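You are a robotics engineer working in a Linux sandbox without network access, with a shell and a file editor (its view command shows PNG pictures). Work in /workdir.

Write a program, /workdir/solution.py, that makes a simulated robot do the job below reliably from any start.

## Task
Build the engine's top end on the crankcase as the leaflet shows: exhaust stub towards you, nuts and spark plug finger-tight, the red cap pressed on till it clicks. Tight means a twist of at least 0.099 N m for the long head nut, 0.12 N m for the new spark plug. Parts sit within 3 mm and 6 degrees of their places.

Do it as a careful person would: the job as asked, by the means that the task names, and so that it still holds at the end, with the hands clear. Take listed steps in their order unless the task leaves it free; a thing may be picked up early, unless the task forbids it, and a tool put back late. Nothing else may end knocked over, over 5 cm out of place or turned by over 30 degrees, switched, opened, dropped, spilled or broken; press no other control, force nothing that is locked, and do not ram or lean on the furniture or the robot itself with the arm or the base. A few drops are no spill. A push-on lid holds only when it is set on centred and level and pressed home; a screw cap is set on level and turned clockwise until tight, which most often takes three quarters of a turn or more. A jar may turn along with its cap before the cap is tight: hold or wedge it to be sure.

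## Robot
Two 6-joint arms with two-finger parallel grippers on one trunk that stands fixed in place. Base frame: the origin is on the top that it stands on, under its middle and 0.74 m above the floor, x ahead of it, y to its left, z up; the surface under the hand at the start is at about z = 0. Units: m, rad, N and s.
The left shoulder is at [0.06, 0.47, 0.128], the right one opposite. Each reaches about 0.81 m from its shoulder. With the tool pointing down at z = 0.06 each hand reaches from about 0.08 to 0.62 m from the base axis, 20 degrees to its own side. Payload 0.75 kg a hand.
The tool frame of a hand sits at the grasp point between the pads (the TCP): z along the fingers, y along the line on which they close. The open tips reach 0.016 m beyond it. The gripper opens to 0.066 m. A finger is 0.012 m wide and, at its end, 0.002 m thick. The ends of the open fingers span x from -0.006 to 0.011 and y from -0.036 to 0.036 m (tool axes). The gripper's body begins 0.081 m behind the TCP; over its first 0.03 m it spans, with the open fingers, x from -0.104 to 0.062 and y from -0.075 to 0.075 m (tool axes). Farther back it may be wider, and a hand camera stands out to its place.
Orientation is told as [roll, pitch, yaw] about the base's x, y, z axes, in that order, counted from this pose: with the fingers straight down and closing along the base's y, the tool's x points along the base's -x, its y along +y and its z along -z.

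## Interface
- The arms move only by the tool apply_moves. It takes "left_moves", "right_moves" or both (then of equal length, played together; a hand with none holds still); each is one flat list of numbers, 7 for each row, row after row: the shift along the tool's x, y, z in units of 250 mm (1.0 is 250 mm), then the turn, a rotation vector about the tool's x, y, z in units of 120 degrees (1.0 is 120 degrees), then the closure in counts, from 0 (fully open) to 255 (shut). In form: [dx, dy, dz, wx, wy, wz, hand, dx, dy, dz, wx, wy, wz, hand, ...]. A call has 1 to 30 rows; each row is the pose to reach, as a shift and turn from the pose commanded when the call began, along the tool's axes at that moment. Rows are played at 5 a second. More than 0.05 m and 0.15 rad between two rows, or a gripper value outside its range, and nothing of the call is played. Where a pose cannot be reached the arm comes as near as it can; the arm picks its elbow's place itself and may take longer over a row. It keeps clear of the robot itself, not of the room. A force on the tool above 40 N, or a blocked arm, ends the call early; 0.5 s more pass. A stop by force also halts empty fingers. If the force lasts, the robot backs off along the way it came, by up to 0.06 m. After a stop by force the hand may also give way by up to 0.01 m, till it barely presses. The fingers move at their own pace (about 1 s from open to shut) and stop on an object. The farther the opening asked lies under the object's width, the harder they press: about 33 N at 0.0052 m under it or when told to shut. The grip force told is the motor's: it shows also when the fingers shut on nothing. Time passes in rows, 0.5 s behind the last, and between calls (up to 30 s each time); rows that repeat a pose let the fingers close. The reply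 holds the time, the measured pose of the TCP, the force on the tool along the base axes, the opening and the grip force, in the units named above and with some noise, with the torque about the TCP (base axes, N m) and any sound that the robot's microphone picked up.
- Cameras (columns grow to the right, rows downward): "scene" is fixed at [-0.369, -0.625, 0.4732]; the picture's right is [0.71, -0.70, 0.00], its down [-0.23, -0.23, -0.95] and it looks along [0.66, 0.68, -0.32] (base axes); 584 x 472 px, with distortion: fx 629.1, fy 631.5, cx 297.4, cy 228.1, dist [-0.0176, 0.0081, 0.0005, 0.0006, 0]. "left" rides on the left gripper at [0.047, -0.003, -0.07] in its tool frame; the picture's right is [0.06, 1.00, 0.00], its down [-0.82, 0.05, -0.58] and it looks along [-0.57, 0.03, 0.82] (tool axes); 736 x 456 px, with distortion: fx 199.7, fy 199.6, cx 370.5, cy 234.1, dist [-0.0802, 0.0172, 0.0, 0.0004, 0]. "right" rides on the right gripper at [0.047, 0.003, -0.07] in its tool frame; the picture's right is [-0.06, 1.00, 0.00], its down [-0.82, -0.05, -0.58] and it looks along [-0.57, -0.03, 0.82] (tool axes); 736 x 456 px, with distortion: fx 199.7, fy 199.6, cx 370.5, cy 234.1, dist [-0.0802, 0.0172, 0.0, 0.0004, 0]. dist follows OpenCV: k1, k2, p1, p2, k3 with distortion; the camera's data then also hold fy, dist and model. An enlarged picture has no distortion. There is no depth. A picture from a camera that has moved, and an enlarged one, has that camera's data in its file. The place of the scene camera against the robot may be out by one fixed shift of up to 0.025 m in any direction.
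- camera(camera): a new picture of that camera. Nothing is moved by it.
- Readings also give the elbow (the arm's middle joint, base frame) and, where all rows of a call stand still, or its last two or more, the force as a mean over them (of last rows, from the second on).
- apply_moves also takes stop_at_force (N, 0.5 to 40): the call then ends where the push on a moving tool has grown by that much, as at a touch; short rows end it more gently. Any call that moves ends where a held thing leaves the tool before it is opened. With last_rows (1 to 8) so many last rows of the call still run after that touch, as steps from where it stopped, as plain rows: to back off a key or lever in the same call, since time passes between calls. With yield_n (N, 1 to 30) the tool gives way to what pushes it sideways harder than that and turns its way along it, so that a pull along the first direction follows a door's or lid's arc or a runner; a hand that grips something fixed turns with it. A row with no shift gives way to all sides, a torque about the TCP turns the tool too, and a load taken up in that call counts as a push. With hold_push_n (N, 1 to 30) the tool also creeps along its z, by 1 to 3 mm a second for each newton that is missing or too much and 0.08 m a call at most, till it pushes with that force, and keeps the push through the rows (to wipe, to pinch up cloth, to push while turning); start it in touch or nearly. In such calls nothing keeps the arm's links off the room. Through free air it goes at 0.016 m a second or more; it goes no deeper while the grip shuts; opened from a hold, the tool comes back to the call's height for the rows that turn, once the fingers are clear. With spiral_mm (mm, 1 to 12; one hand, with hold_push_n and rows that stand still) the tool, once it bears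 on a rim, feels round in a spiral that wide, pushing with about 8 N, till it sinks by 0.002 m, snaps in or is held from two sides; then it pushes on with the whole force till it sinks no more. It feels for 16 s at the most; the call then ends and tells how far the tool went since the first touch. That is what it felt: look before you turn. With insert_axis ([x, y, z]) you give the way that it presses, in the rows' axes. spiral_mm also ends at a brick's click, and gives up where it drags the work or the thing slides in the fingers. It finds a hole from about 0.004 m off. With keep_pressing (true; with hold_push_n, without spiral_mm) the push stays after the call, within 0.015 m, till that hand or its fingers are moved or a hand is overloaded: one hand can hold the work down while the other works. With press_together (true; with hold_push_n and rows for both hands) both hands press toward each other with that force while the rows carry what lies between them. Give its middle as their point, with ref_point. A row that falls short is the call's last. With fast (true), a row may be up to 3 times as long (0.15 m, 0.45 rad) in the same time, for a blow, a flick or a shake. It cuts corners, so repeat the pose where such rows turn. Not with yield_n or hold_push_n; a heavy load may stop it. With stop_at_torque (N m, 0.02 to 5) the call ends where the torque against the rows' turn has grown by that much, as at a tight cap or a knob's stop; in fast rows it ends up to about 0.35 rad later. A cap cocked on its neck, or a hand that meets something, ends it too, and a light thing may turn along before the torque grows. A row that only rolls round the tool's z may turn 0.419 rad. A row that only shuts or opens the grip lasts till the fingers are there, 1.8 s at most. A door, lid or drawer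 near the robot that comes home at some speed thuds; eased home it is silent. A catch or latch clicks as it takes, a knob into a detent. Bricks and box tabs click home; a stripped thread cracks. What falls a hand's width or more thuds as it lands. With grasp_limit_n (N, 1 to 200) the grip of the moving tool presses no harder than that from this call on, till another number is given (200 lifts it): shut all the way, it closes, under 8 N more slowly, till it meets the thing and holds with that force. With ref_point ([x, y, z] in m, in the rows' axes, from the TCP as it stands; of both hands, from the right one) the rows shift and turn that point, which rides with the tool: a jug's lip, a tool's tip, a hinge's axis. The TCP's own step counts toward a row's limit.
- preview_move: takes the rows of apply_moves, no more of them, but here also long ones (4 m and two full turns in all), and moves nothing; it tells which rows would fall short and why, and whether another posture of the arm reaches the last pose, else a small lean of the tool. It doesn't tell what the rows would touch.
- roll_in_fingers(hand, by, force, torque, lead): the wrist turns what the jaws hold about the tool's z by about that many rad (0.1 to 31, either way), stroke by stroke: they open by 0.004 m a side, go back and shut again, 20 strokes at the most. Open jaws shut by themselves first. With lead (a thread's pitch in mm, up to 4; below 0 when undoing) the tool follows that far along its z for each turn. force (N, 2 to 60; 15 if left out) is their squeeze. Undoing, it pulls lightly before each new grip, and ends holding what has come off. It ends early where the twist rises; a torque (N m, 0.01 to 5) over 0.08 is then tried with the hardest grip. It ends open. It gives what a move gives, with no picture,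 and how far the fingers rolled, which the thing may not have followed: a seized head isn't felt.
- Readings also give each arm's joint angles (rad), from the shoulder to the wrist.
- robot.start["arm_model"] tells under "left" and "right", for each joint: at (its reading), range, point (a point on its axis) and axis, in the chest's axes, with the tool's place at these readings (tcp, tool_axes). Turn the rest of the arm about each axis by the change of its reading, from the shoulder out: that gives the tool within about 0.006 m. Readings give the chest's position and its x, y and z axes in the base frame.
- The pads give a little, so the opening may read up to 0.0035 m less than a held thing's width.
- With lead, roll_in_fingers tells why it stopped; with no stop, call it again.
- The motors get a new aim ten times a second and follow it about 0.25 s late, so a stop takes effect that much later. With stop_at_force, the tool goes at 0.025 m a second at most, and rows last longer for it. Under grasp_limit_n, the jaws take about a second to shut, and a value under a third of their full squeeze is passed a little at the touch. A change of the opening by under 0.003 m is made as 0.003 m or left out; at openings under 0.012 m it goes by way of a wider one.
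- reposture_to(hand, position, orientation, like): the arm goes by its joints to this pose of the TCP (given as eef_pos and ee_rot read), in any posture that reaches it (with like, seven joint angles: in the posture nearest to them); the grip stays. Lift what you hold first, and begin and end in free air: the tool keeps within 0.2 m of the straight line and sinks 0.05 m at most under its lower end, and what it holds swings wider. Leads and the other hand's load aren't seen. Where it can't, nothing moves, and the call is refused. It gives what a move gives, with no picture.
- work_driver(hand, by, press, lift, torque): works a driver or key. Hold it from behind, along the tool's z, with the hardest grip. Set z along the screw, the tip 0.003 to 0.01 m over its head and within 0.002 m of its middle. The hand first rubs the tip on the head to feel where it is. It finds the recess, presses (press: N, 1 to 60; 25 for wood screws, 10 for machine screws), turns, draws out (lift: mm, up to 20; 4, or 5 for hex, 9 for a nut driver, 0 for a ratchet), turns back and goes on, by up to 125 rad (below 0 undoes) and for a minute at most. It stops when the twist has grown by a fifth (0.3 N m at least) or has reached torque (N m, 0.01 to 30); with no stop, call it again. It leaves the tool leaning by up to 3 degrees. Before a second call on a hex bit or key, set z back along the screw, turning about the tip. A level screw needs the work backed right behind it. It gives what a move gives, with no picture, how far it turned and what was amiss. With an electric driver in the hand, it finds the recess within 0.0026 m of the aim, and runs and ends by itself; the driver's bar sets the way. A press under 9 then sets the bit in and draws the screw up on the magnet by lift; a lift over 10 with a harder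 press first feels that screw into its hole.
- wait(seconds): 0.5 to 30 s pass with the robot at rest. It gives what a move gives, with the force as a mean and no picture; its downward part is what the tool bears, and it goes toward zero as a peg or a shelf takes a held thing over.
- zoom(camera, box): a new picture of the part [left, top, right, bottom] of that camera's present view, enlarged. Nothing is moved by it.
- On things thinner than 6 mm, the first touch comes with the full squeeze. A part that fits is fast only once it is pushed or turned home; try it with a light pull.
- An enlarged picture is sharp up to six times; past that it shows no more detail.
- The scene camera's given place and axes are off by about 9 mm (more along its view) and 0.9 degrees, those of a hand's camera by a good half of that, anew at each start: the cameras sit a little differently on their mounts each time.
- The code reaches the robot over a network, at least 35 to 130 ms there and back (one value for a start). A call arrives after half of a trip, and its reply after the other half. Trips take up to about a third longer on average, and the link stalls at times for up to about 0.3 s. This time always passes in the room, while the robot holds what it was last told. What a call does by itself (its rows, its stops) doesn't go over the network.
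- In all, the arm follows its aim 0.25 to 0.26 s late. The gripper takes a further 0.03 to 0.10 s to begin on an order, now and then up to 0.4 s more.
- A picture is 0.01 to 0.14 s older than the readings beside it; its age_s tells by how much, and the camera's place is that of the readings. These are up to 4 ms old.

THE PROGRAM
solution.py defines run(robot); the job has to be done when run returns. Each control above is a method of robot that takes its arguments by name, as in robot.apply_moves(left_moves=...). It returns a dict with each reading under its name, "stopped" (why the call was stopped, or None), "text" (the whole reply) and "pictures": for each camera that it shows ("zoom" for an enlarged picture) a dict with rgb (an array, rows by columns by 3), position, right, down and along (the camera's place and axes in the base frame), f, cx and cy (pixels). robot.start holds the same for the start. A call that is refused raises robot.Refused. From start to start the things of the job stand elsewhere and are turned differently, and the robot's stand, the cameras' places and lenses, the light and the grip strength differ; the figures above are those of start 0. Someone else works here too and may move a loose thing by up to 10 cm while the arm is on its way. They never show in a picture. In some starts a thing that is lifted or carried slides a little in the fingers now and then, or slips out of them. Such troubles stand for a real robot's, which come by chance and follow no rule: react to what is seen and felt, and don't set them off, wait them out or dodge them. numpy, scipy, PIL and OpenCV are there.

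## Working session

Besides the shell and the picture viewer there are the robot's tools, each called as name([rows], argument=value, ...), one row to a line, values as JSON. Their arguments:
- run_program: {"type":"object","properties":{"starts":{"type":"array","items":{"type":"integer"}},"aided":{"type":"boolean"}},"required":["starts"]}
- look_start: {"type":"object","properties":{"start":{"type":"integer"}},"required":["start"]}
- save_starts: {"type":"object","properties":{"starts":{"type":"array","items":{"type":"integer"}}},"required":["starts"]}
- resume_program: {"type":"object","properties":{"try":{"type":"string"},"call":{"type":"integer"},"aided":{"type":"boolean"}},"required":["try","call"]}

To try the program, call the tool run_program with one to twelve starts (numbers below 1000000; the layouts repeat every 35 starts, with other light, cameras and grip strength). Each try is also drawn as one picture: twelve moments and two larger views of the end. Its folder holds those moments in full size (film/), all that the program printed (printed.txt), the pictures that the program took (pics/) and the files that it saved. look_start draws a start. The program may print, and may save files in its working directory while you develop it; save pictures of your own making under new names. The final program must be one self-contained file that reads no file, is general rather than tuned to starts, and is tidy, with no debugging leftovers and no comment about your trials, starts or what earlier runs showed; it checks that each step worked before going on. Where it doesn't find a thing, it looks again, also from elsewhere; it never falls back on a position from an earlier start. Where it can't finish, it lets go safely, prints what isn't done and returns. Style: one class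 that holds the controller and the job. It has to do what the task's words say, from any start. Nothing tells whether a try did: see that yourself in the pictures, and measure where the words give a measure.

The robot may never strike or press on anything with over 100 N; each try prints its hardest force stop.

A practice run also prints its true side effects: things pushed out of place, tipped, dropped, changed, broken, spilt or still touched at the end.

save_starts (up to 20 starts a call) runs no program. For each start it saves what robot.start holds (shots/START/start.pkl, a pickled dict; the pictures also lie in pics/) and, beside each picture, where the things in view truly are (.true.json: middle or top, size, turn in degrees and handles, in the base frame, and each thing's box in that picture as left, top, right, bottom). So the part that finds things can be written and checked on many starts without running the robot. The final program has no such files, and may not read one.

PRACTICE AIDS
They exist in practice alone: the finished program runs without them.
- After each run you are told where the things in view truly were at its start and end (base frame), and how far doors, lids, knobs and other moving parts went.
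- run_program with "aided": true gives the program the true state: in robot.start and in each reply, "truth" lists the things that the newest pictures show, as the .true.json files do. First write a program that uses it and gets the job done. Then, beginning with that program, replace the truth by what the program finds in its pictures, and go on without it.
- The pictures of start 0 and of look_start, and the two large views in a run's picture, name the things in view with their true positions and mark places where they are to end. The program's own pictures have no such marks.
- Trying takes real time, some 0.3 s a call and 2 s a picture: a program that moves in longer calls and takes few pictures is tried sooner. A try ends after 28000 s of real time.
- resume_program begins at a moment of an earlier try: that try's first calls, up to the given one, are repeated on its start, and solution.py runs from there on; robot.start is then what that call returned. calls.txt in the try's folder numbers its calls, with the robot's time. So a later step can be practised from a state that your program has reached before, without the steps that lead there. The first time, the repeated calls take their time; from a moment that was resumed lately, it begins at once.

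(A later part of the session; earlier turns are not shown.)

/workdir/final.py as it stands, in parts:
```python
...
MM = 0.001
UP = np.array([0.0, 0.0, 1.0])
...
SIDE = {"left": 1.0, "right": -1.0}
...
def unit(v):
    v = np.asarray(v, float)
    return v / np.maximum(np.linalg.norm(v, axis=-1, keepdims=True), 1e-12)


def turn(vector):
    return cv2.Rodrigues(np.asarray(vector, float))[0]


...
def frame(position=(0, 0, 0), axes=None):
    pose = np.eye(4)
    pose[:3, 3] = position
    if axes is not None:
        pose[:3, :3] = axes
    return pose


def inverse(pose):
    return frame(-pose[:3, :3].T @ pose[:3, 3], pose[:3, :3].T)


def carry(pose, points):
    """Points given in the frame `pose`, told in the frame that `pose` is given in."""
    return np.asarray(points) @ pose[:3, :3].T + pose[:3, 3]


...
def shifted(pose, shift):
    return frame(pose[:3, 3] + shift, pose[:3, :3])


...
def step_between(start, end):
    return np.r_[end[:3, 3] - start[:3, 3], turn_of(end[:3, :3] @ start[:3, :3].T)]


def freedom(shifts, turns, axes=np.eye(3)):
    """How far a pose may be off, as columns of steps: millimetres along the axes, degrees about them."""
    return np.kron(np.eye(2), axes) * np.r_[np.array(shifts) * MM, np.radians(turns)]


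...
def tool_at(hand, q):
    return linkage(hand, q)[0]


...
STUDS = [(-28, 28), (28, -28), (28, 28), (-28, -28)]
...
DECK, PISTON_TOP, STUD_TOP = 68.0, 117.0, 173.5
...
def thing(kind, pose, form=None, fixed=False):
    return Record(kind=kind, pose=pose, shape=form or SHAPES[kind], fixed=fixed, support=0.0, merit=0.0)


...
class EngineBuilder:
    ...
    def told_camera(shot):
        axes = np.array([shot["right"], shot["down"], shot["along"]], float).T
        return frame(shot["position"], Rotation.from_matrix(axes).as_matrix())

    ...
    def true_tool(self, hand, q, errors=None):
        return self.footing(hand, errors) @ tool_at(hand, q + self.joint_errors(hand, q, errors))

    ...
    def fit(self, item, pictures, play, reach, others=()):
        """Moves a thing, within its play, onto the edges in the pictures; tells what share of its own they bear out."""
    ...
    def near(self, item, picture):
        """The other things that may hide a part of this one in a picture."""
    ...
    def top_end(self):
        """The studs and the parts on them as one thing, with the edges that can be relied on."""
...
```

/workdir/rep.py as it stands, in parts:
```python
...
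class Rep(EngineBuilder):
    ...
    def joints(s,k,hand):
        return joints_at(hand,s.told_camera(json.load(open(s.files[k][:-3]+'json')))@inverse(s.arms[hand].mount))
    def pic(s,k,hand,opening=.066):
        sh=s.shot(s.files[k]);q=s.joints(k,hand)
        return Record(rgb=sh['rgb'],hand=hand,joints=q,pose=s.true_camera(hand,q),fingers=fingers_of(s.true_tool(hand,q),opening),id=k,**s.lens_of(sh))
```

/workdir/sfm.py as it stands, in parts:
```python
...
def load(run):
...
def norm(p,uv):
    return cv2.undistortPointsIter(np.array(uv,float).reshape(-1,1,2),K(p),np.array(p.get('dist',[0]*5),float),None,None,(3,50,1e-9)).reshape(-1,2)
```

View /workdir/v/a.png

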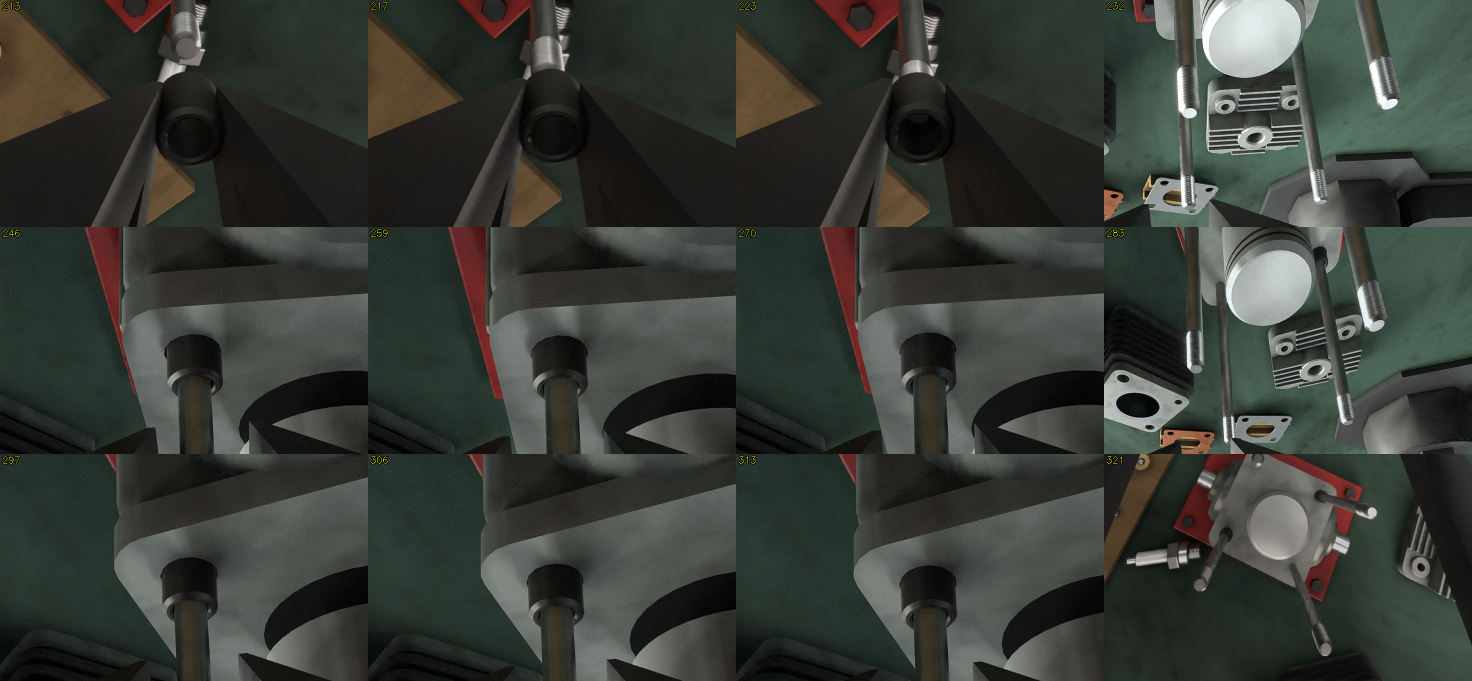

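```bash
cd /workdir && cat > dz.py <<'E'
from rep import *
r=Rep('056_start620')
idx={int(f.split('/')[-1].split('_')[0]):k for k,f in enumerate(r.files)}
r.things=[t for t in r.things if t.fixed]
print('engine',r.engine.pose[:3,3].round(4))
for stud,en,ns in [(0,160,(169,182,197)),(1,232,(246,259,270)),(1,279,(280,)),(1,283,(297,306,313)),(1,321,(322,)),(1,324,(325,))]:
  for hand in SIDE:
    top=r.top_end();p=r.pic(idx[en],hand,.016)
    s=r.fit(top,[p],freedom([2,2,1],[.2,.2,.7]),4*MM,[])
    if s<.2: continue
    print('stud',stud,en,hand,'support',round(s,2),'shift',(step_between(r.engine.pose,top.pose)[:3]/MM).round(1))
    for n in ns:
        p=r.pic(idx[n],hand,.016);res=[]
        for name,eng in (('studs',top.pose),('case',None)):
            if eng is None:
                c=thing('crankcase',top.pose);sc=r.fit(c,[p],freedom([2,2,2],[.2,.2,.7]),4*MM,[]);eng=c.pose;name+=f' {sc:.2f} {(step_between(top.pose,eng)[:3]/MM).round(1)}'
            seat=eng@frame(np.array([*STUDS[stud],DECK-7])*MM);fits=[]
            for drop in (0,-5):
                d=thing('dowel',shifted(seat,(1-drop)*MM*UP));fits.append((r.fit(d,[p],freedom([.7,.7,3],[1,1,.3]),4*MM,r.near(d,p))-.008*abs(drop),d.pose))
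            sup,pose=max(fits,key=lambda f:f[0]);res.append(f'{name}: {sup:.2f} {((pose-seat)[:3,3]/MM).round(1)}')
        print('    ',n,' | '.join(res))
E
timeout 550 python dz.py; grep -h "pressed 32\|height" runs/050_start5*/log.txt | head -60
```

```text
engine [0.2459 0.1167 0.    ]
stud 0 160 left support 0.59 shift [-1.6  0.1 -0.2]
     169 studs: 0.60 [-0.   0.6  2.8] | case 0.17 [2.5 0.5 1.3]: 0.57 [-0.3  0.8  1.3]
     182 studs: 0.66 [0.  0.4 2.2] | case 0.17 [ 2.  -0.2  0.9]: 0.70 [-0.4  1.   0. ]
     197 studs: 0.62 [-0.1  0.6  2.4] | case 0.18 [ 1.7 -0.   1.3]: 0.59 [-0.4  0.9  0. ]
stud 1 232 left support 0.33 shift [-1.4  1.8 -0.4]
     246 studs: 0.38 [-0.7 -0.1  0.6] | case 0.11 [-3.6  1.5  0.9]: 0.61 [ 1.4  0.1 -1.2]
     259 studs: 0.66 [-1.4 -0.1  1.4] | case 0.12 [-2.6  1.7  1.5]: 0.61 [ 0.6 -0.  -1.3]
     270 studs: 0.71 [-1.1 -0.1  1.7] | case 0.12 [-2.6  2.4  1. ]: 0.59 [ 0.8  0.  -1.2]
stud 1 232 right support 0.48 shift [-1.5 -2.7 -0.5]
     246 studs: 0.63 [-0.5  0.3  3.3] | case 0.19 [-0.4  2.6  2. ]: 0.73 [ 0.  -0.  -0.2]
     259 studs: 0.61 [-0.5  0.3  3.8] | case 0.23 [0.  1.3 3.5]: 0.69 [-0.5  0.1 -0.4]
     270 studs: 0.61 [-0.2  0.3  4.1] | case 0.18 [ 0.3  0.1 -1.5]: 0.56 [0.1 0.2 6. ]
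stud 1 279 left support 0.29 shift [-0.8  0.6  0. ]
     280 studs: 0.00 [0. 0. 1.] | case 0.29 [-0.8 -0.4 -1.2]: 0.00 [0. 0. 1.]
stud 1 283 left support 0.38 shift [-0.4  0.5 -0.3]
     297 studs: 0.33 [-1.1  0.4 11.5] | case 0.10 [2.3 0.6 1.2]: 0.23 [-0.   0.1  3.3]
     306 studs: 0.28 [-0.9  0.3  8.7] | case 0.09 [0.9 0.7 1.2]: 0.27 [-0.8  0.1 -1.1]
     313 studs: 0.28 [-0.3  0.  -0.5] | case 0.10 [0.9 0.9 1.3]: 0.22 [-0.3  0.  -0. ]
stud 1 283 right support 0.63 shift [-1.9 -2.2 -0.2]
     297 studs: 0.63 [-0.2  0.3  3.5] | case 0.19 [-0.6  2.5  2.1]: 0.75 [ 0.9 -0.3 -0. ]
     306 studs: 0.65 [0.2 0.2 3.6] | case 0.20 [0.4 3.3 1.5]: 0.76 [ 0.6 -0.2  0.1]
     313 studs: 0.63 [-0.3  0.4  3.9] | case 0.19 [0.  3.8 1.3]: 0.73 [ 0.5 -0.2  0.2]
stud 1 324 left support 0.35 shift [-0.9  1.5  0.3]
     325 studs: 0.48 [ 0.2 -0.7  6.2] | case 0.32 [ 0.1 -0.7 -0.8]: 0.32 [0.  0.2 1.2]
[166 p63]   pressed 32 [-4.1 -1.8 -5.7] [0.6, -9.7, 29.5] 
[174 p64]   pressed 32 [-6.2 -2.4 -5.8] [-2.7, -4.7, 28.1] 
[182 p65]   pressed 32 [-6.4 -2.  -5.2] [-0.8, -5.6, 27.1] 
[245 p81]   pressed 32 [0.2 0.3 1.6] [-6.7, 4.6, -0.2] 
[389 p114]   pressed 32 [-0.7  0.1 -0.4] [3.4, -3.4, 3.2] 
[430 p125]   pressed 32 [-0.4 -0.4 -0.2] [0.1, 1.7, 0.7] 
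[143 p58]   pressed 32 [-7.3  3.1 -7.7] [-1.3, -13.0, 34.8] 
[152 p59]   pressed 32 [-7.5  3.2 -7.4] [-4.1, -0.6, 30.8] 
[165 p60]   pressed 32 [-4.7  1.8 -7.5] [-2.1, -2.7, 30.8] 
[243 p76]   pressed 32 [ 1.4 -0.1 -1.2] [8.3, 10.7, 32.7] 
[423 p115]   pressed 32 [-0.3  0.4 -1.3] [-1.2, -2.9, 0.7] 
[465 p126]   pressed 32 [ 1.3 -0.1 -1. ] [-4.2, -9.4, 27.1] 
[145 p58]   pressed 32 [-0.5  0.3 -1.2] [1.9, -4.6, 34.2] 
[205 p69]   pressed 32 [ 0.4 -6.  -7. ] [4.7, 0.8, 35.4] 
[215 p70]   pressed 32 [-0.7 -5.5 -5.6] [-2.9, -4.3, 2.0] 
[222 p71]   pressed 32 [-0.3  0.3 -0.1] [9.2, 12.0, 36.0] 
[354 p104]   pressed 32 [-0.2 -0.6 -0.6] [1.9, -8.4, 37.3] 
[400 p115]   pressed 32 [-0.5 -0.2 -1.8] [4.5, -7.9, 5.6] 
[147 p58]   pressed 32 [ 0.1 -1.1  0.5] [0.0, 2.8, -0.7] 
[193 p69]   pressed 32 [ 0.4 -0.6 -0.7] [4.5, 2.9, 34.9] 
[341 p102]   pressed 32 [-0.7 -1.6 -0.9] [2.5, 5.1, 4.5] 
[387 p113]   pressed 32 [-1.3  0.9 -0.5] [-1.7, -2.4, -0.6] 
[148 p58]   pressed 32 [-0.8  0.4 -0.9] [1.7, -1.0, 29.0] 
[190 p69]   pressed 32 [1.  0.6 1.3] [5.6, 9.2, 32.7] 
[379 p108]   pressed 32 [-1.2  0.1 -1. ] [-4.1, 6.8, -4.0] 
[553 p165]   pressed 32 [ 0.3  0.4 -1.1] [3.6, 6.9, 5.1] 
[147 p58]   pressed 32 [-6.   3.  -8.1] [-0.1, -2.0, 1.7] 
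[155 p59]   pressed 32 [-0.7  0.3 -0.5] [3.8, -9.6, 34.0] 
[199 p70]   pressed 32 [ 0.8 -0.9 -1.3] [4.7, 6.4, 33.2] 
[322 p100]   pressed 32 [-0.3 -0.  -1.5] [0.1, 0.5, 1.0] 
[330 p101]   pressed 32 [-2.   0.  -1.7] [-1.2, -2.8, 29.5] 
[339 p102]   pressed 32 [-0.  -0.6 -1.1] [7.2, 13.4, 8.4] 
[385 p113]   pressed 32 [-0.6 -0.2 -0.5] [-0.7, -3.0, 0.5] 
[148 p58]   pressed 32 [-1.3 -0.8 -0.1] [3.9, -5.9, 30.1] 
[198 p69]   pressed 32 [ 1.6 -5.3 -7.7] [-0.7, -1.4, 30.6] 
[212 p70]   pressed 32 [ 1.8 -4.3 -7.3] [10.3, 10.6, 33.9] 
[223 p71]   pressed 32 [ 1.8 -4.4 -5.5] [4.9, 4.7, 29.2] 
[384 p110]   pressed 32 [ 0.5 -0.4 -1.1] [2.6, -6.8, 7.2] 
[439 p121]   pressed 32 [-0.5  0.4 -0.9] [-1.9, -3.3, -1.6] 
[153 p58]   pressed 32 [ 0.5  6.1 -8.7] [1.8, -3.6, 31.2] 
[161 p59]   pressed 32 [ 0.1  0.8 -2.3] [5.9, -13.7, 32.5] 
[172 p60]   pressed 32 [-0.   0.5 -1.6] [2.2, -5.2, 30.2] 
[215 p71]   pressed 32 [ 1.3 -6.4 -7.1] [-1.7, -1.7, 30.1] 
[224 p72]   pressed 32 [-0.1  0.  -1.3] [8.0, 8.0, 36.8] 
[384 p110]   pressed 32 [ 0.7  0.2 -1.7] [1.1, -2.6, 2.2] 
[438 p121]   pressed 32 [-0.3  0.2 -0.1] [-4.6, -8.0, 29.3] 
[144 p58]   pressed 32 [-6.2  3.3 -6.6] [-4.5, 0.2, 31.2] 
[150 p59]   pressed 32 [-6.8  3.8 -6.6] [-3.6, -3.4, 34.7] 
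[157 p60]   pressed 32 [-6.4  3.5 -6.8] [-3.9, -1.1, 31.2] 
[237 p76]   pressed 32 [ 2.4 -8.4 -7.7] [-2.9, -9.7, 29.2] 
[244 p77]   pressed 32 [ 1.6 -8.8 -8. ] [0.8, -10.6, 32.2] 
[253 p78]   pressed 32 [ 2.2 -7.9 -7.3] [4.8, -4.1, 37.3] 
[416 p113]   pressed 32 [ 0.2 -0.4 -0.6] [2.2, 4.3, 3.1] 
[460 p124]   pressed 32 [-0.1 -0.  -0.6] [5.7, 8.4, 38.2] 
[145 p58]   pressed 32 [-4.7  2.3 -7. ] [0.2, -4.5, 28.9] 
[154 p59]   pressed 32 [-7.6  3.3 -5.3] [-1.7, 1.7, 3.4] 
[161 p60]   pressed 32 [ 0.1  0.  -0. ] [-0.4, 3.6, 0.3] 
[207 p71]   pressed 32 [ 0.4 -0.2 -0.8] [3.7, 6.3, 34.8] 
[388 p110]   pressed 32 [-0.8  0.3 -0.8] [2.4, 4.1, 4.2] 
[396 p111]   pressed 32 [-0.1 -0.4 -1.4] [2.6, 5.8, 4.0] 
```

```bash
cd /workdir && grep -n "def within_reach" -A16 final.py; sed -n 1531,1583p final.py; sed -n 1852,1872p final.py; python - <<'E'
from rep import *
r=Rep('056_start620')
idx={int(f.split('/')[-1].split('_')[0]):k for k,f in enumerate(r.files)}
for n in (681,687,691,696): print(n,r.joints(idx[n],'left').round(2))
E
grep -h -A14 "==== STEP \(8\|9\|10\|11\) " runs/050_start5*/log.txt | head -0; python - <<'E'
import glob,re
for f in sorted(glob.glob('/workdir/runs/050_start5*/log.txt')):
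    k=-1;c={}
    for l in open(f):
        m=re.search(r'==== STEP (\d+)',l)
        if m:k=int(m.group(1))
        if 8<=k<=11 and 'lowered' in l: c.setdefault(k,[]).append(re.search(r'lowered \[([^\]]*)\]',l).group(1).split()[-1])
    print(f.split('/')[-2],c)
E
```

```text
1373:    def within_reach(self, hand, pose, point):
1374-        """The pose, leaned a little about a point of its frame where the arm would else be all but straight."""
1375-        pivot = carry(pose, point)
1376-        axis = unit(np.cross(UP, shoulder_of(hand) - pivot))
1377-        for angle in np.arange(0, 0.056, 0.005):
1378-            leaned = frame(pivot, turn(axis * angle)) @ frame(-pivot) @ pose
1379-            if self.joints_for(hand, leaned)[2] > JOINT_LOW[2] + 0.1:
1380-                break
1381-        return leaned
1382-
1383-    def gaps(self, hand, q, opening, load=None, skip=(), floor=0.0):
1384-        """How near the arm and its load (a thing in the tool's frame) come to a floor, the wall and each thing close by."""
1385-        tool = self.true_tool(hand, q)
1386-        _, elbow, wrist = linkage(hand, q + self.arms[hand].errors[:6])
1387-        finger = FINGER_BALLS + [0, opening / 2, 0, 0]
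1388-        balls = np.r_[finger, finger * [1, -1, 1, 1], BODY_BALLS]
1389-        if load is not None:
    def correction(self, hand, pose, point, tolerance):
        """What is amiss with the tool's pose, in tolerances, and the joints' change that mends it with the fewest big joints."""
        q, at = self.told_joints(hand), frame(point)
        now = self.tool(hand) @ at
        miss = step_between(now, pose @ at) / tolerance
        slopes = np.array([step_between(now, self.true_tool(hand, q + d) @ at) / tolerance for d in 1e-4 * np.eye(6)]).T / 1e-4
        for joints in ([3, 4, 5], [0, 3, 4, 5], [0, 2, 3, 4, 5], [0, 1, 2, 3, 4, 5]):
            change = np.zeros(6)
            part = slopes[:, joints]
            change[joints] = np.linalg.solve(part.T @ part + 400 * np.eye(len(joints)), part.T @ miss)
            if np.linalg.norm(slopes @ change - miss) < 0.8:
                break
        return miss, np.clip(q + change, JOINT_LOW, JOINT_HIGH) - q

    def step_joints(self, hand, change, learn=True):
        heading = np.sign(change) * (np.abs(change) > 1.0 * MM)
        goal = self.told_joints(hand) + change
        self.anchor(hand, self.aim_for(hand, goal, heading))
        if learn and not self.reading["stopped"]:
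            self.learn_lag(hand, goal, heading)

    def relax(self, hand):
        """Aims the joints where they stand, so that the tool presses no more."""
        self.step_joints(hand, np.zeros(6))

    def settle(self, hand, pose, point=(0, 0, 0), sideways=0.5 * MM, upwards=1.0 * MM, tilt=0.012, tries=8):
        """Brings the tool to a pose, minding most where a point of its frame lies; tells what is amiss, in tolerances."""
        tolerance, stops = np.array([sideways, sideways, upwards, tilt, tilt, tilt]), 0
        for attempt in range(tries + 1):
            miss, change = self.correction(hand, pose, point, tolerance)
            if stops == 2 and np.linalg.norm((miss * tolerance)[:3]) > 3.5 * MM:
                raise RuntimeError(f"the {hand} hand is blocked")
            if np.linalg.norm(miss) < 1.2 + 0.08 * attempt or attempt == tries or stops == 2:
                return np.linalg.norm(miss)
            if np.abs(change).max() > 0.08:
                self.glide(hand, pose)
            else:
                self.step_joints(hand, change)
            stops += bool(self.reading["stopped"])

    def line_to(self, hand, pose):
        """Joint readings that take the tool straight to a pose."""
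        now = self.tool(hand)
        step = step_between(now, pose)
        count = int(np.linalg.norm(step[:3]) / (6 * MM)) + 1
        path = [self.reach_leaning(hand, nudged(now, step * (k + 1) / count)) for k in range(count)]
        if any(q is None for q in path):
            raise RuntimeError(f"a place is out of the {hand} arm's reach")
        return path

    def glide(self, hand, pose):
        self.move(hand, self.line_to(hand, pose))

    def set_down(self, hand, goal):
        arm = self.arms[hand]
        self.attempt(hand, goal @ inverse(arm.grip.pose))
        self.travel(hand, self.free_air_over(hand, goal @ inverse(arm.grip.pose))[-1])
        self.look_in_hand(hand)
        pose, foot = goal @ inverse(arm.grip.pose), arm.grip.pose[:3, 3]
        self.glide(hand, shifted(pose, 6 * MM * UP))
        self.settle(hand, shifted(pose, 4 * MM * UP), foot, sideways=3 * MM, upwards=1.5 * MM, tries=3)
        self.press(hand, shifted(pose, (self.tool(hand) - pose)[:3, 3] * [1, 1, 0]), foot, 1.5)
        item = self.let_go(hand)
        item.pose, item.merit = frame([*item.pose[:2, 3], goal[2, 3]], goal[:3, :3]), 2.0
        self.rise(hand)

    def put_back(self, hand):
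        """Sets a held thing down where it was taken from or, if it would not rest well there, level on a free spot."""
        arm = self.arms[hand]
        goals = [arm.origin] if arm.origin is not None else [frame([*spot, 0], about_z(yaw))
                                                             for spot in self.free_spots(arm.held) for yaw in BEARINGS[::2]]
        strains = [self.strain(hand, shifted(goal, 8 * MM * UP) @ inverse(arm.grip.pose), arm.width, []) for goal in goals]
        self.set_down(hand, goals[np.argmin(strains)])

681 [-1.21  0.21  1.43  0.09  1.52  0.42]
687 [-1.21  0.21  1.43  0.09  1.52  0.41]
691 [-1.22  0.25  1.41  0.11  1.55  0.4 ]
696 [-1.24  0.3   1.26  0.14  1.72  0.4 ]
050_start516 {8: ['0.5'], 9: ['1.2'], 10: ['0.'], 11: ['0.']}
050_start525 {8: ['0.1'], 9: ['-1.4'], 10: ['-1.2'], 11: ['3.1', '2.']}
050_start526 {8: ['3.9', '8.2', '3.4', '6.9', '4.2', '6.7', '6.5', '10.', '3.1', '7.2', '6.6', '10.9', '6.7', '10.6', '5.4', '8.4', '6.', '10.7', '0.2'], 9: ['-6.8'], 10: ['1.6'], 11: ['-3.3']}
050_start527 {8: ['-0.4'], 9: ['3.9', '3.7'], 10: ['6.2', '10.5', '0.4'], 11: ['-2.2']}
050_start528 {8: ['1.1'], 9: ['0.5'], 10: ['3.7', '1.'], 11: ['1.9']}
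050_start530 {8: ['2.9'], 9: ['1.2'], 10: ['5.1', '2.2'], 11: ['1.8']}
050_start532 {8: ['1.6'], 9: ['-0.'], 10: ['1.3'], 11: ['1.7']}
050_start534 {8: ['-1.5'], 9: ['0.7'], 10: ['0.'], 11: ['0.3']}
050_start536 {8: ['1.2'], 9: ['1.2'], 10: ['0.4'], 11: ['-0.3']}
050_start537 {8: ['1.4'], 9: ['0.8'], 10: ['2.9'], 11: ['-0.']}
```

```bash
cd /workdir && grep -n "    def fit(" -A62 final.py; grep -n "def close_up" -A22 final.py; grep -n "def look_in_hand" -A18 src/h_hand.py;  grep -n "STEP 8 " -A75 runs/050_start526/log.txt | cut -c1-170 | grep -v settle | head -70
```

```text
770:    def fit(self, item, pictures, play, reach, others=()):
771-        """Moves a thing, within its play, onto the edges in the pictures; tells what share of its own they bear out."""
772-        start, middle = item.pose, middle_of(item)
773-        amounts = np.zeros(play.shape[1])
774-        trials = np.random.default_rng(0).uniform(-1, 1, (1500, len(amounts)))
775-        trials *= np.linspace(0, 1, len(trials))[:, None] ** 0.25
776-        support = 0.0
777-        for reach in (reach, *np.geomspace(reach, 1.2 * MM, 2 + int(np.log2(reach / MM)))):
778-            offsets = np.linspace(-reach, reach, 33)
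779-            found = []
780-            for picture in pictures:
781-                places, along, across = self.visible_edges(item, picture, others, reach)
782-                if len(places) > 3:
783-                    strength, exact, pixel = self.edge_peaks(picture, places, along, across, offsets)
784-                    slopes = np.c_[across, np.cross(places - middle_of(item), across)] @ play
785-                    found.append((strength, exact, slopes, np.full((len(places), 1), max(reach / 8, 0.2 * MM, 0.5 * pixel))))
786-            if not found:
787-                return 0.0
788-            strength, exact, slopes, width = (np.concatenate(part) for part in zip(*found))
789-            change = np.zeros(len(amounts))
790-            if reach > 2 * MM:
791-                table = cv2.GaussianBlur(strength.astype(np.float32), (13, 1), 1.8)
792-                table = np.pad(table - table.mean(1, keepdims=True), ((0, 0), (1, 1)))[::1 + len(table) // 400]
793-                steps = trials * np.minimum(2.5, 0.5 * reach / (slopes.std(0) + np.abs(slopes.mean(0)) + 1e-9))
794-                columns = np.rint(slopes[::1 + len(slopes) // 400] @ steps.T * 16 / reach).astype(int) + 17
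795-                merit = np.take_along_axis(table, np.clip(columns, 0, 34), 1).mean(0)
796-                change = steps[np.argmax(merit - 0.0015 * ((amounts + steps) ** 2).sum(1))]
797-            for _ in range(5):
798-                miss = exact - (slopes @ change)[:, None]
799-                likely = strength * np.exp(-0.5 * (miss / width) ** 2)
800-                weight = likely / (likely.sum(1, keepdims=True) + 0.15) / (3 * width) ** 2
801-                normal = slopes.T @ (slopes * weight.sum(1, keepdims=True)) + np.eye(len(amounts))
802-                change = change + np.linalg.solve(normal, slopes.T @ (weight * miss).sum(1) - amounts - change)
803-            amounts += change
804-            item.pose = nudged(frame(middle), play @ amounts) @ frame(-middle) @ start
805-            support = likely.max(1).sum() / max(len(likely), 0.25 * len(item.shape.edges) * len(pictures))
806-        return support
807-
808-    # ---- finding the things ----
809-
810-    @staticmethod
811-    def unblocked(picture, blockers):
812-        """A mask of the pixels that show neither the fingers nor anything high of the blockers."""
813-        mask = np.ones(picture.rgb.shape[:2], np.uint8)
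814-        clouds = [carry(finger.pose, FINGER_BALLS[:, :3]) for finger in picture.fingers]
815-        for cloud in clouds + [carry(item.pose, solid) for item in blockers for solid in item.shape.solids]:
816-            ahead = cloud[unit(cloud - picture.pose[:3, 3]) @ picture.pose[:3, 2] > 0.2]
817-            if len(ahead) > 2 and cloud[:, 2].max() > 12.5 * MM:
818-                cv2.fillConvexPoly(mask, cv2.convexHull(project(picture, ahead).astype(np.int32)), 0)
819-        return cv2.erode(mask, np.ones((3, 3), np.uint8))
820-
821-    def chart(self, pictures, cell, height, blockers=()):
822-        """The bench from above: the cells' places, the logarithm of their colour over the bench's, and their edges' run."""
823-        x, y = np.meshgrid(np.arange(*BENCH_AREA[:2], cell), np.arange(*BENCH_AREA[2:], cell), indexing="ij")
824-        grid = np.stack([x, y, np.full(x.shape, height)], -1).astype(np.float32)
825-        total, weights = np.zeros(grid.shape, np.float32), np.full(x.shape, 1e-7, np.float32)
826-        for picture in pictures:
827-            clear = self.unblocked(picture, blockers)
828-            level = np.log(picture.rgb.astype(np.float32) + 6)
829-            bench = self.bench_mask(picture) & (clear > 0)
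830-            if bench.sum() < 500:
831-                continue
832-            part = np.s_[:, slice(*np.searchsorted(y[0], picture.pose[1, 3] + np.array([-0.3, 0.3])))]
567:    def close_up(self, hand, points, margin):
568-        """An enlarged picture that shows the points and a margin round them."""
569-        view = self.view(hand)
570-        pixels = project(view, np.reshape(points, (-1, 1, 3)) + margin * np.r_[view.pose[:3, :2].T, -view.pose[:3, :2].T])
571-        pixels = np.clip(pixels.reshape(-1, 2), 0, view.size)
572-        share = np.clip((np.ptp(pixels, axis=0) / view.size).max(), 1 / 6, 1)
573-        corner = np.clip((pixels.min(0) + pixels.max(0)) / 2 - share * view.size / 2, 0, (1 - share) * view.size)
574-        return self.picture(hand, [*corner, *(corner + share * view.size)])
575-
576-    # ---- calibration on the bench top's pattern ----
577-
578-    @staticmethod
579-    def survey_poses(hand):
580-        """Tool poses high over the bench that see all of it and turn every joint."""
581-        stations = [(0.30, 0.46, 0.25, 0, 10, 0), (0.41, 0.46, 0.26, 20, 10, -20), (0.42, 0.38, 0.27, 30, 5, -140),
582-                    (0.42, 0.26, 0.27, 25, -20, -130), (0.40, 0.10, 0.26, 10, -20, -30), (0.31, 0.20, 0.29, 0, 20, 40),
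583-                    (0.30, 0.06, 0.26, 0, -15, 20), (0.20, 0.06, 0.26, -5, -15, -60), (0.17, 0.10, 0.25, -25, -5, -130),
584-                    (0.16, 0.24, 0.25, -10, 0, -170), (0.24, 0.20, 0.27, 0, -40, -120), (0.32, 0.28, 0.29, 45, -10, -10),
585-                    (0.22, 0.30, 0.28, -15, 15, 50), (0.14, 0.22, 0.27, -30, 10, 0), (0.30, 0.36, 0.27, 25, 35, -60)]
586-        poses = []
587-        for x, y, z, ahead, outward, yaw in stations:
588-            lean = turn(np.radians([outward * SIDE[hand], -ahead, 0]))
589-            poses.append(frame([x, y * SIDE[hand], z], lean @ about_z(np.radians(yaw) * SIDE[hand]) @ POINT_DOWN))
154:    def look_in_hand(self, hand):
155-        """Checks that the thing is still held, and sees how."""
156-        arm = self.arms[hand]
157-        self.check_hold(hand)
158-        item = self.in_hand(hand)
159-        axes = self.tool(hand)[:3, :3]
160-        if item.kind in RODS:
161-            level = unit(np.cross(UP, axes[:, 1]))
162-            play = freedom([0.35, 0.7, 1.5], [1.5, 4, 1.5], np.c_[level, axes[:, 1], np.cross(level, axes[:, 1])])
163-            self.look_at(hand, item, play, 3 * MM, (0, -3, 3, 6), 0.03)
164-        else:
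165-            self.look_at(hand, item, freedom([1.5, 0.7, 1], [1.5, 4, 1.5], axes), 3 * MM, (0, -3, 3, 6))
166-        arm.grip.pose = inverse(self.tool(hand)) @ item.pose
167-
168-    def top_end(self):
169-        """The studs and the parts on them as one thing, with the edges that can be relied on."""
170-        solids, edges = [], []
171-        for item in [thing("studs", self.engine.pose)] + [item for item in self.things if item.fixed and item.kind in FITTINGS]:
172-            pose = inverse(self.engine.pose) @ item.pose
407:[535 p162] ==== STEP 8 washer
408-[535 p162] TRY washer t 779.8 real 949 cpu 104
409-[535 p162] CHECKPOINT t10 call 535
410-[538 p163] examine washer [0.62, 0.62] True [ 0.3162 -0.1844  0.0202]
411-[538 p163] colour washer [0.7  0.72] 0.49
412-[538 p163]   yellow 1.0 1.0 [ 0.39 -0.32]
413-[538 p163] plan washer ('right', 6.98, 1128, array([ 0.54,  0.23,  2.11,  0.8 ,  0.87, -1.99]), array([ 1.15,  0.51,  1.12,  0.26,  0.99, -0.59]))
414-[541 p164] look washer [0.8] [-2.1  1.6 -0.1  0.   0.   0. ]
415-[543 p165] look washer [0.78] [-1.   0.2  0.   0.   0.   0. ]
418-[545 p165]   pressed 3 [-0.8 -0.5 -2.4] [3.6, 0.8, 5.5] 
419-[546 p166] look washer [0.78] [0.5 0.4 0.1 0.  0.  0. ]
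420-[547 p166] closed 0.0139 [-2.9 -1.4 -3.5  3.  -1.4 -2. ]
421-[550 p167] look washer [0.79, 0.71, 0.35, 0.19] [ -0.5   0.    1.2 -11.    0.2   0. ]
422-[551 p168] studs 0.56 [ 0.1  0.   1.9  3.  -3.9 -0.8]
424-[555 p169] look washer [0.82, 0.31, 0.36, 0.3] [-0.1  0.   0.   1.2  3.3  0. ]
425-[556 p170] studs 0.57 [-0.3  0.1 -1.9 -1.6 -0.6 -0.3]
427-[560 p170] lowered [-0.3  0.7  3.9] [6.4, 15.9, 8.2]
428-[561 p170] lowered [-0.3  0.8  8.2] [7.4, 14.0, 11.7]
429-[563 p171] look washer [0.84, 0.32, 0.37, 0.29] [-0.   0.   0.  -0.7  3.  -0. ]
431-[565 p171] lowered [0.4 0.  3.4] [6.8, 13.6, 10.0]
432-[566 p171] lowered [ 0.2 -0.2  6.9] [6.1, 12.2, 13.0]
434-[570 p171] lowered [-0.4  0.9  4.2] [7.1, 15.8, 7.7]
435-[571 p171] lowered [-0.2  1.7  6.7] [7.8, 17.8, 11.1]
436-[573 p172] look washer [0.83, 0.32, 0.39, 0.29] [-0.   0.   0.   1.7  2.7  0. ]
438-[576 p172] lowered [0.6 0.5 6.5] [0.5, 0.9, 10.9]
439-[577 p172] lowered [ 1.1  2.1 10. ] [5.3, 10.4, 17.2]
441-[581 p172] lowered [0.8 1.1 3.1] [8.9, 15.8, 9.4]
442-[582 p172] lowered [0.8 0.8 7.2] [1.7, 3.0, 9.1]
444-[585 p172] lowered [0.  0.9 6.6] [7.7, 16.9, 10.9]
445-[586 p172] lowered [ 1.2  1.8 10.9] [6.6, 12.4, 19.1]
446-[588 p173] look washer [0.84, 0.76, 0.34, 0.24] [  0.    0.    0.2 -25.1   3.3  -0.5]
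448-[592 p173] lowered [0.6 1.  6.7] [9.1, 16.1, 11.1]
449-[593 p173] lowered [ 0.4  1.9 10.6] [6.4, 10.1, 17.2]
451-[603 p173] lowered [-0.   1.6  5.4] [8.3, 17.6, 7.8]
452-[604 p173] lowered [-0.5  2.1  8.4] [1.3, 7.1, 9.8]
454-[610 p173] lowered [0.4 0.8 6. ] [6.9, 17.1, 9.7]
455-[611 p173] lowered [ 0.7  0.4 10.7] [-0.5, -1.1, 8.4]
456-[611 p173] TROUBLE the washer does not go on 
457-[617 p174] look washer [0.86, 0.76, 0.28, 0.22] [ 0.  -0.1  0.2 -1.5 17.7 -0.2]
459-[622 p174]   pressed 1.5 [0.7 2.9 9.6] [-3.0, -26.3, 26.2] 
460-[625 p174] TRY washer t 878.9 real 1221 cpu 108
461-[625 p174] CHECKPOINT t11 call 625
462-[628 p175] examine washer [0.82, 0.82, -0.08, -0.08, -0.05, -0.04, 0.01, -0.06, 0.82] True [ 0.1808 -0.0557  0.0015]
463-[628 p175] colour washer [0.69 0.7 ] 0.48
464-[628 p175]   yellow 1.0 1.0 [ 0.38 -0.31]
465-[628 p175] plan washer ('left', 8.55, 768, array([-1.36,  0.78,  1.08,  0.02,  1.29,  1.55]), array([-1.07,  0.25,  1.4 ,  0.02,  1.51,  0.53]))
466-[632 p176] look washer [0.67] [-0.7  0.3 -0.6  0.   0.   0. ]
467-[634 p177] look washer [0.87] [ 0.7  0.2 -0.5  0.   0.   0. ]
470-[639 p177]   pressed 3 [0.5 0.1 1.3] [-3.6, 12.9, 6.5] 
471-[640 p178] look washer [0.86] [ 0.  -0.  -0.3  0.   0.   0. ]
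472-[641 p178] closed 0.0139 [-0.5 -0.1 -0.5  0.8  1.   1. ]
473-[644 p179] look washer [0.84, 0.7, 0.78, 0.66] [ 0.5 -0.   0.1  2.5  0.5  0. ]
474-[645 p180] studs 0.54 [ 0.6 -1.   0.7  0.9 -2.5  1.8]
476-[649 p181] look washer [0.87, 0.72, 0.79, 0.66] [ 0.1 -0.  -0.  -3.1 -0.2 -0. ]
477-[650 p182] studs 0.54 [-0.4  0.1 -0.5 -0.3 -1.  -2. ]
479-[651 p182] lowered [-0.6 -0.6  0.2] [5.5, -11.7, 3.9]
480-[652 p183] look washer [0.84, 0.67, 0.75, 0.04] [-0.  -0.  -0.  -1.5 -0.8 -0. ]
481-[656 p184] studs 0.57 [ 0.6 -1.   0.2  0.3 -1.5 -0.4]
482-[657 p185] look washer [0.83, 0.73, 0.56] [ 0.1  0.  -1.4 12.2  7.6  0. ]
```

```bash
cd /workdir && cat > wy.py <<'E'
"""the in-hand fit of washers with different plays for the tip about the closing axis"""
from rep import *
import sys
run=sys.argv[1];r=Rep(run);r.things=[t for t in r.things if t.fixed]
def free(p,tool):
    best=[]
    for tilt in range(-60,61,20):
        for dz in (10,14,18):
            w=thing('washer',frame(carry(tool,[.003,0,dz*MM]),turn(tool[:3,1]*np.radians(tilt))))
            r.fit(w,[p],freedom([2,1,2],[2,8,2],tool[:3,:3]),3*MM,[]);best.append((r.fit(w,[p],freedom([1,1,1],[2,5,2],tool[:3,:3]),1.5*MM,[]),w.pose))
    return max(best,key=lambda b:b[0])
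def look(p,tool,grip,tip):
    axes=tool[:3,:3];level=unit(np.cross(UP,axes[:,1]));fits=[]
    play=freedom([.35,.7,1.5],[1.5,tip,1.5],np.c_[level,axes[:,1],np.cross(level,axes[:,1])])
    for drop in (0,-3,3,6):
        w=thing('washer',shifted(tool@grip,-drop*MM*UP));fits.append((r.fit(w,[p],play,3*MM,[])-.03*abs(drop),w.pose))
    return max(fits,key=lambda f:f[0])
def tipof(tool,pose): 
    level=unit(np.cross(UP,tool[:3,1]));return round(float(np.degrees(np.arcsin(pose[:3,2]@level))))
grips={};last=-99
for k,f in enumerate(r.files):
    n=int(f.split('/')[-1].split('_')[0])
    if n<450 or 'zoom' not in f: continue
    j=json.load(open(f[:-3]+'json'))
    if j['f']<900 or np.linalg.norm((np.array(j['position'])-r.engine.pose[:3,3])[:2])>.16 or j['position'][2]<.2: continue
    im=cv2.imread(f).astype(float)[100:360,240:500]+8
    if np.mean((im[...,2]/im[...,0]>1.55)&(im[...,1]/im[...,2]>.68))<.25: continue
    res=[]
    for hand in SIDE:
        q=r.joints(k,hand)
        if np.linalg.norm(step_between(r.told_camera(j),tool_at(hand,q)@r.arms[hand].mount))>.01: continue
        p=r.pic(k,hand,.015);tool=r.true_tool(hand,q);res.append((*free(p,tool),hand,p,tool))
    if not res: continue
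    sup,pose,hand,p,tool=min(res,key=lambda x:abs(carry(inverse(x[4]),x[1][:3,3])[1]-.0004)-x[0]*.01)
    if sup<.55: continue
    if n-last>16 or grips.get('hand')!=hand: grips={t:inverse(tool)@pose for t in (4,8,14)};grips['hand']=hand;print()
    last=n;out=[]
    for t in (4,8,14):
        s,ps=look(p,tool,grips[t],t);grips[t]=inverse(tool)@ps;out.append(f'{t}: {s:.2f} tip {tipof(tool,ps):3d} dz {(ps-pose)[2,3]/MM:4.1f}')
    print(n,hand[0],f'free {sup:.2f} tip {tipof(tool,pose):3d} z {pose[2,3]/MM-STUD_TOP:5.1f} |',' | '.join(out),flush=True)
E
(timeout 560 python wy.py 056_start620 > v/o0.txt 2>&1 &) ; timeout 560 python wy.py 056_start614 > v/o1.txt 2>&1; sleep 20; cat v/o0.txt v/o1.txt
```

```text
573 l free 0.86 tip   4 z  18.2 | 4: 0.86 tip   4 dz  0.1 | 8: 0.86 tip   4 dz  0.1 | 14: 0.86 tip   4 dz  0.1
577 l free 0.84 tip   4 z   3.7 | 4: 0.85 tip   4 dz  0.3 | 8: 0.85 tip   4 dz  0.3 | 14: 0.85 tip   4 dz  0.3
581 l free 0.74 tip   0 z  -7.0 | 4: 0.69 tip   4 dz -1.8 | 8: 0.69 tip   4 dz -1.8 | 14: 0.69 tip   4 dz -1.8

606 r free 0.92 tip   4 z  26.2 | 4: 0.94 tip   3 dz  0.3 | 8: 0.93 tip   1 dz  0.3 | 14: 0.91 tip   0 dz  0.3
610 r free 0.85 tip -16 z   5.7 | 4: 0.85 tip   3 dz -0.5 | 8: 0.84 tip   0 dz -0.6 | 14: 0.81 tip  -1 dz -0.7
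620 r free 0.82 tip  -1 z  -4.8 | 4: 0.85 tip   3 dz -1.0 | 8: 0.84 tip   0 dz -1.1 | 14: 0.84 tip  -1 dz -1.1

645 l free 0.84 tip   2 z  20.6 | 4: 0.84 tip   2 dz  0.0 | 8: 0.84 tip   2 dz  0.0 | 14: 0.84 tip   2 dz  0.0
650 l free 0.84 tip   4 z   4.5 | 4: 0.84 tip   4 dz -0.0 | 8: 0.84 tip   4 dz -0.0 | 14: 0.84 tip   4 dz -0.0
655 l free 0.71 tip -47 z -15.1 | 4: 0.69 tip   5 dz  7.6 | 8: 0.69 tip   5 dz  7.6 | 14: 0.69 tip   5 dz  7.6

677 l free 0.90 tip   6 z  20.4 | 4: 0.91 tip   5 dz -0.0 | 8: 0.90 tip   5 dz  0.0 | 14: 0.90 tip   5 dz  0.0
681 l free 0.90 tip   1 z   7.0 | 4: 0.89 tip   4 dz -1.0 | 8: 0.90 tip   3 dz -0.9 | 14: 0.90 tip   3 dz -0.9
687 l free 0.91 tip  22 z   7.0 | 4: 0.64 tip   6 dz -2.2 | 8: 0.74 tip  10 dz -1.9 | 14: 0.81 tip  19 dz -0.5
691 l free 0.89 tip  19 z  -1.7 | 4: 0.65 tip   5 dz -2.1 | 8: 0.79 tip  14 dz -1.4 | 14: 0.89 tip  18 dz -0.7

1680 l free 0.64 tip -45 z   0.7 | 4: 0.66 tip -45 dz -0.0 | 8: 0.66 tip -45 dz -0.0 | 14: 0.66 tip -45 dz -0.0

1770 l free 0.88 tip  17 z  14.5 | 4: 0.89 tip  17 dz -0.3 | 8: 0.89 tip  16 dz -0.3 | 14: 0.89 tip  15 dz -0.3
1776 l free 0.86 tip  19 z  10.4 | 4: 0.82 tip  15 dz -1.2 | 8: 0.82 tip  14 dz -1.2 | 14: 0.83 tip  12 dz -1.3
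1788 l free 0.82 tip  14 z  -7.6 | 4: 0.78 tip  13 dz  1.4 | 8: 0.79 tip  11 dz  1.4 | 14: 0.80 tip   3 dz  1.3

754 r free 0.89 tip  -2 z  17.9 | 4: 0.90 tip  -1 dz  0.2 | 8: 0.88 tip   0 dz  0.2 | 14: 0.87 tip   1 dz  0.2
760 r free 0.84 tip   2 z   4.0 | 4: 0.84 tip  -1 dz  0.5 | 8: 0.84 tip   1 dz  0.4 | 14: 0.84 tip   1 dz  0.4
766 r free 0.83 tip  -6 z  -4.8 | 4: 0.81 tip  -1 dz -2.2 | 8: 0.80 tip   0 dz -2.3 | 14: 0.80 tip   0 dz -2.3

789 r free 0.90 tip   2 z  17.1 | 4: 0.90 tip   3 dz  0.1 | 8: 0.89 tip   3 dz  0.1 | 14: 0.90 tip   3 dz  0.1
794 r free 0.84 tip  -1 z   2.0 | 4: 0.84 tip   2 dz -0.7 | 8: 0.84 tip   2 dz -0.7 | 14: 0.84 tip   2 dz -0.7
797 r free 0.74 tip  20 z  -6.6 | 4: 0.69 tip   2 dz -3.5 | 8: 0.70 tip   1 dz -3.4 | 14: 0.67 tip   9 dz -1.6

823 r free 0.87 tip   4 z  17.8 | 4: 0.87 tip   4 dz  0.0 | 8: 0.87 tip   4 dz  0.0 | 14: 0.87 tip   4 dz  0.0
827 r free 0.84 tip   3 z   5.3 | 4: 0.84 tip   4 dz -0.7 | 8: 0.84 tip   4 dz -0.7 | 14: 0.84 tip   4 dz -0.7

852 r free 0.90 tip   2 z  17.3 | 4: 0.90 tip   2 dz  0.1 | 8: 0.90 tip   2 dz  0.1 | 14: 0.89 tip   2 dz  0.1
857 r free 0.88 tip   1 z   3.2 | 4: 0.87 tip   1 dz  0.1 | 8: 0.87 tip   1 dz  0.1 | 14: 0.87 tip   1 dz  0.1
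860 r free 0.73 tip   8 z  -5.9 | 4: 0.73 tip   1 dz -2.7 | 8: 0.72 tip   0 dz -2.7 | 14: 0.71 tip   0 dz -2.7
```

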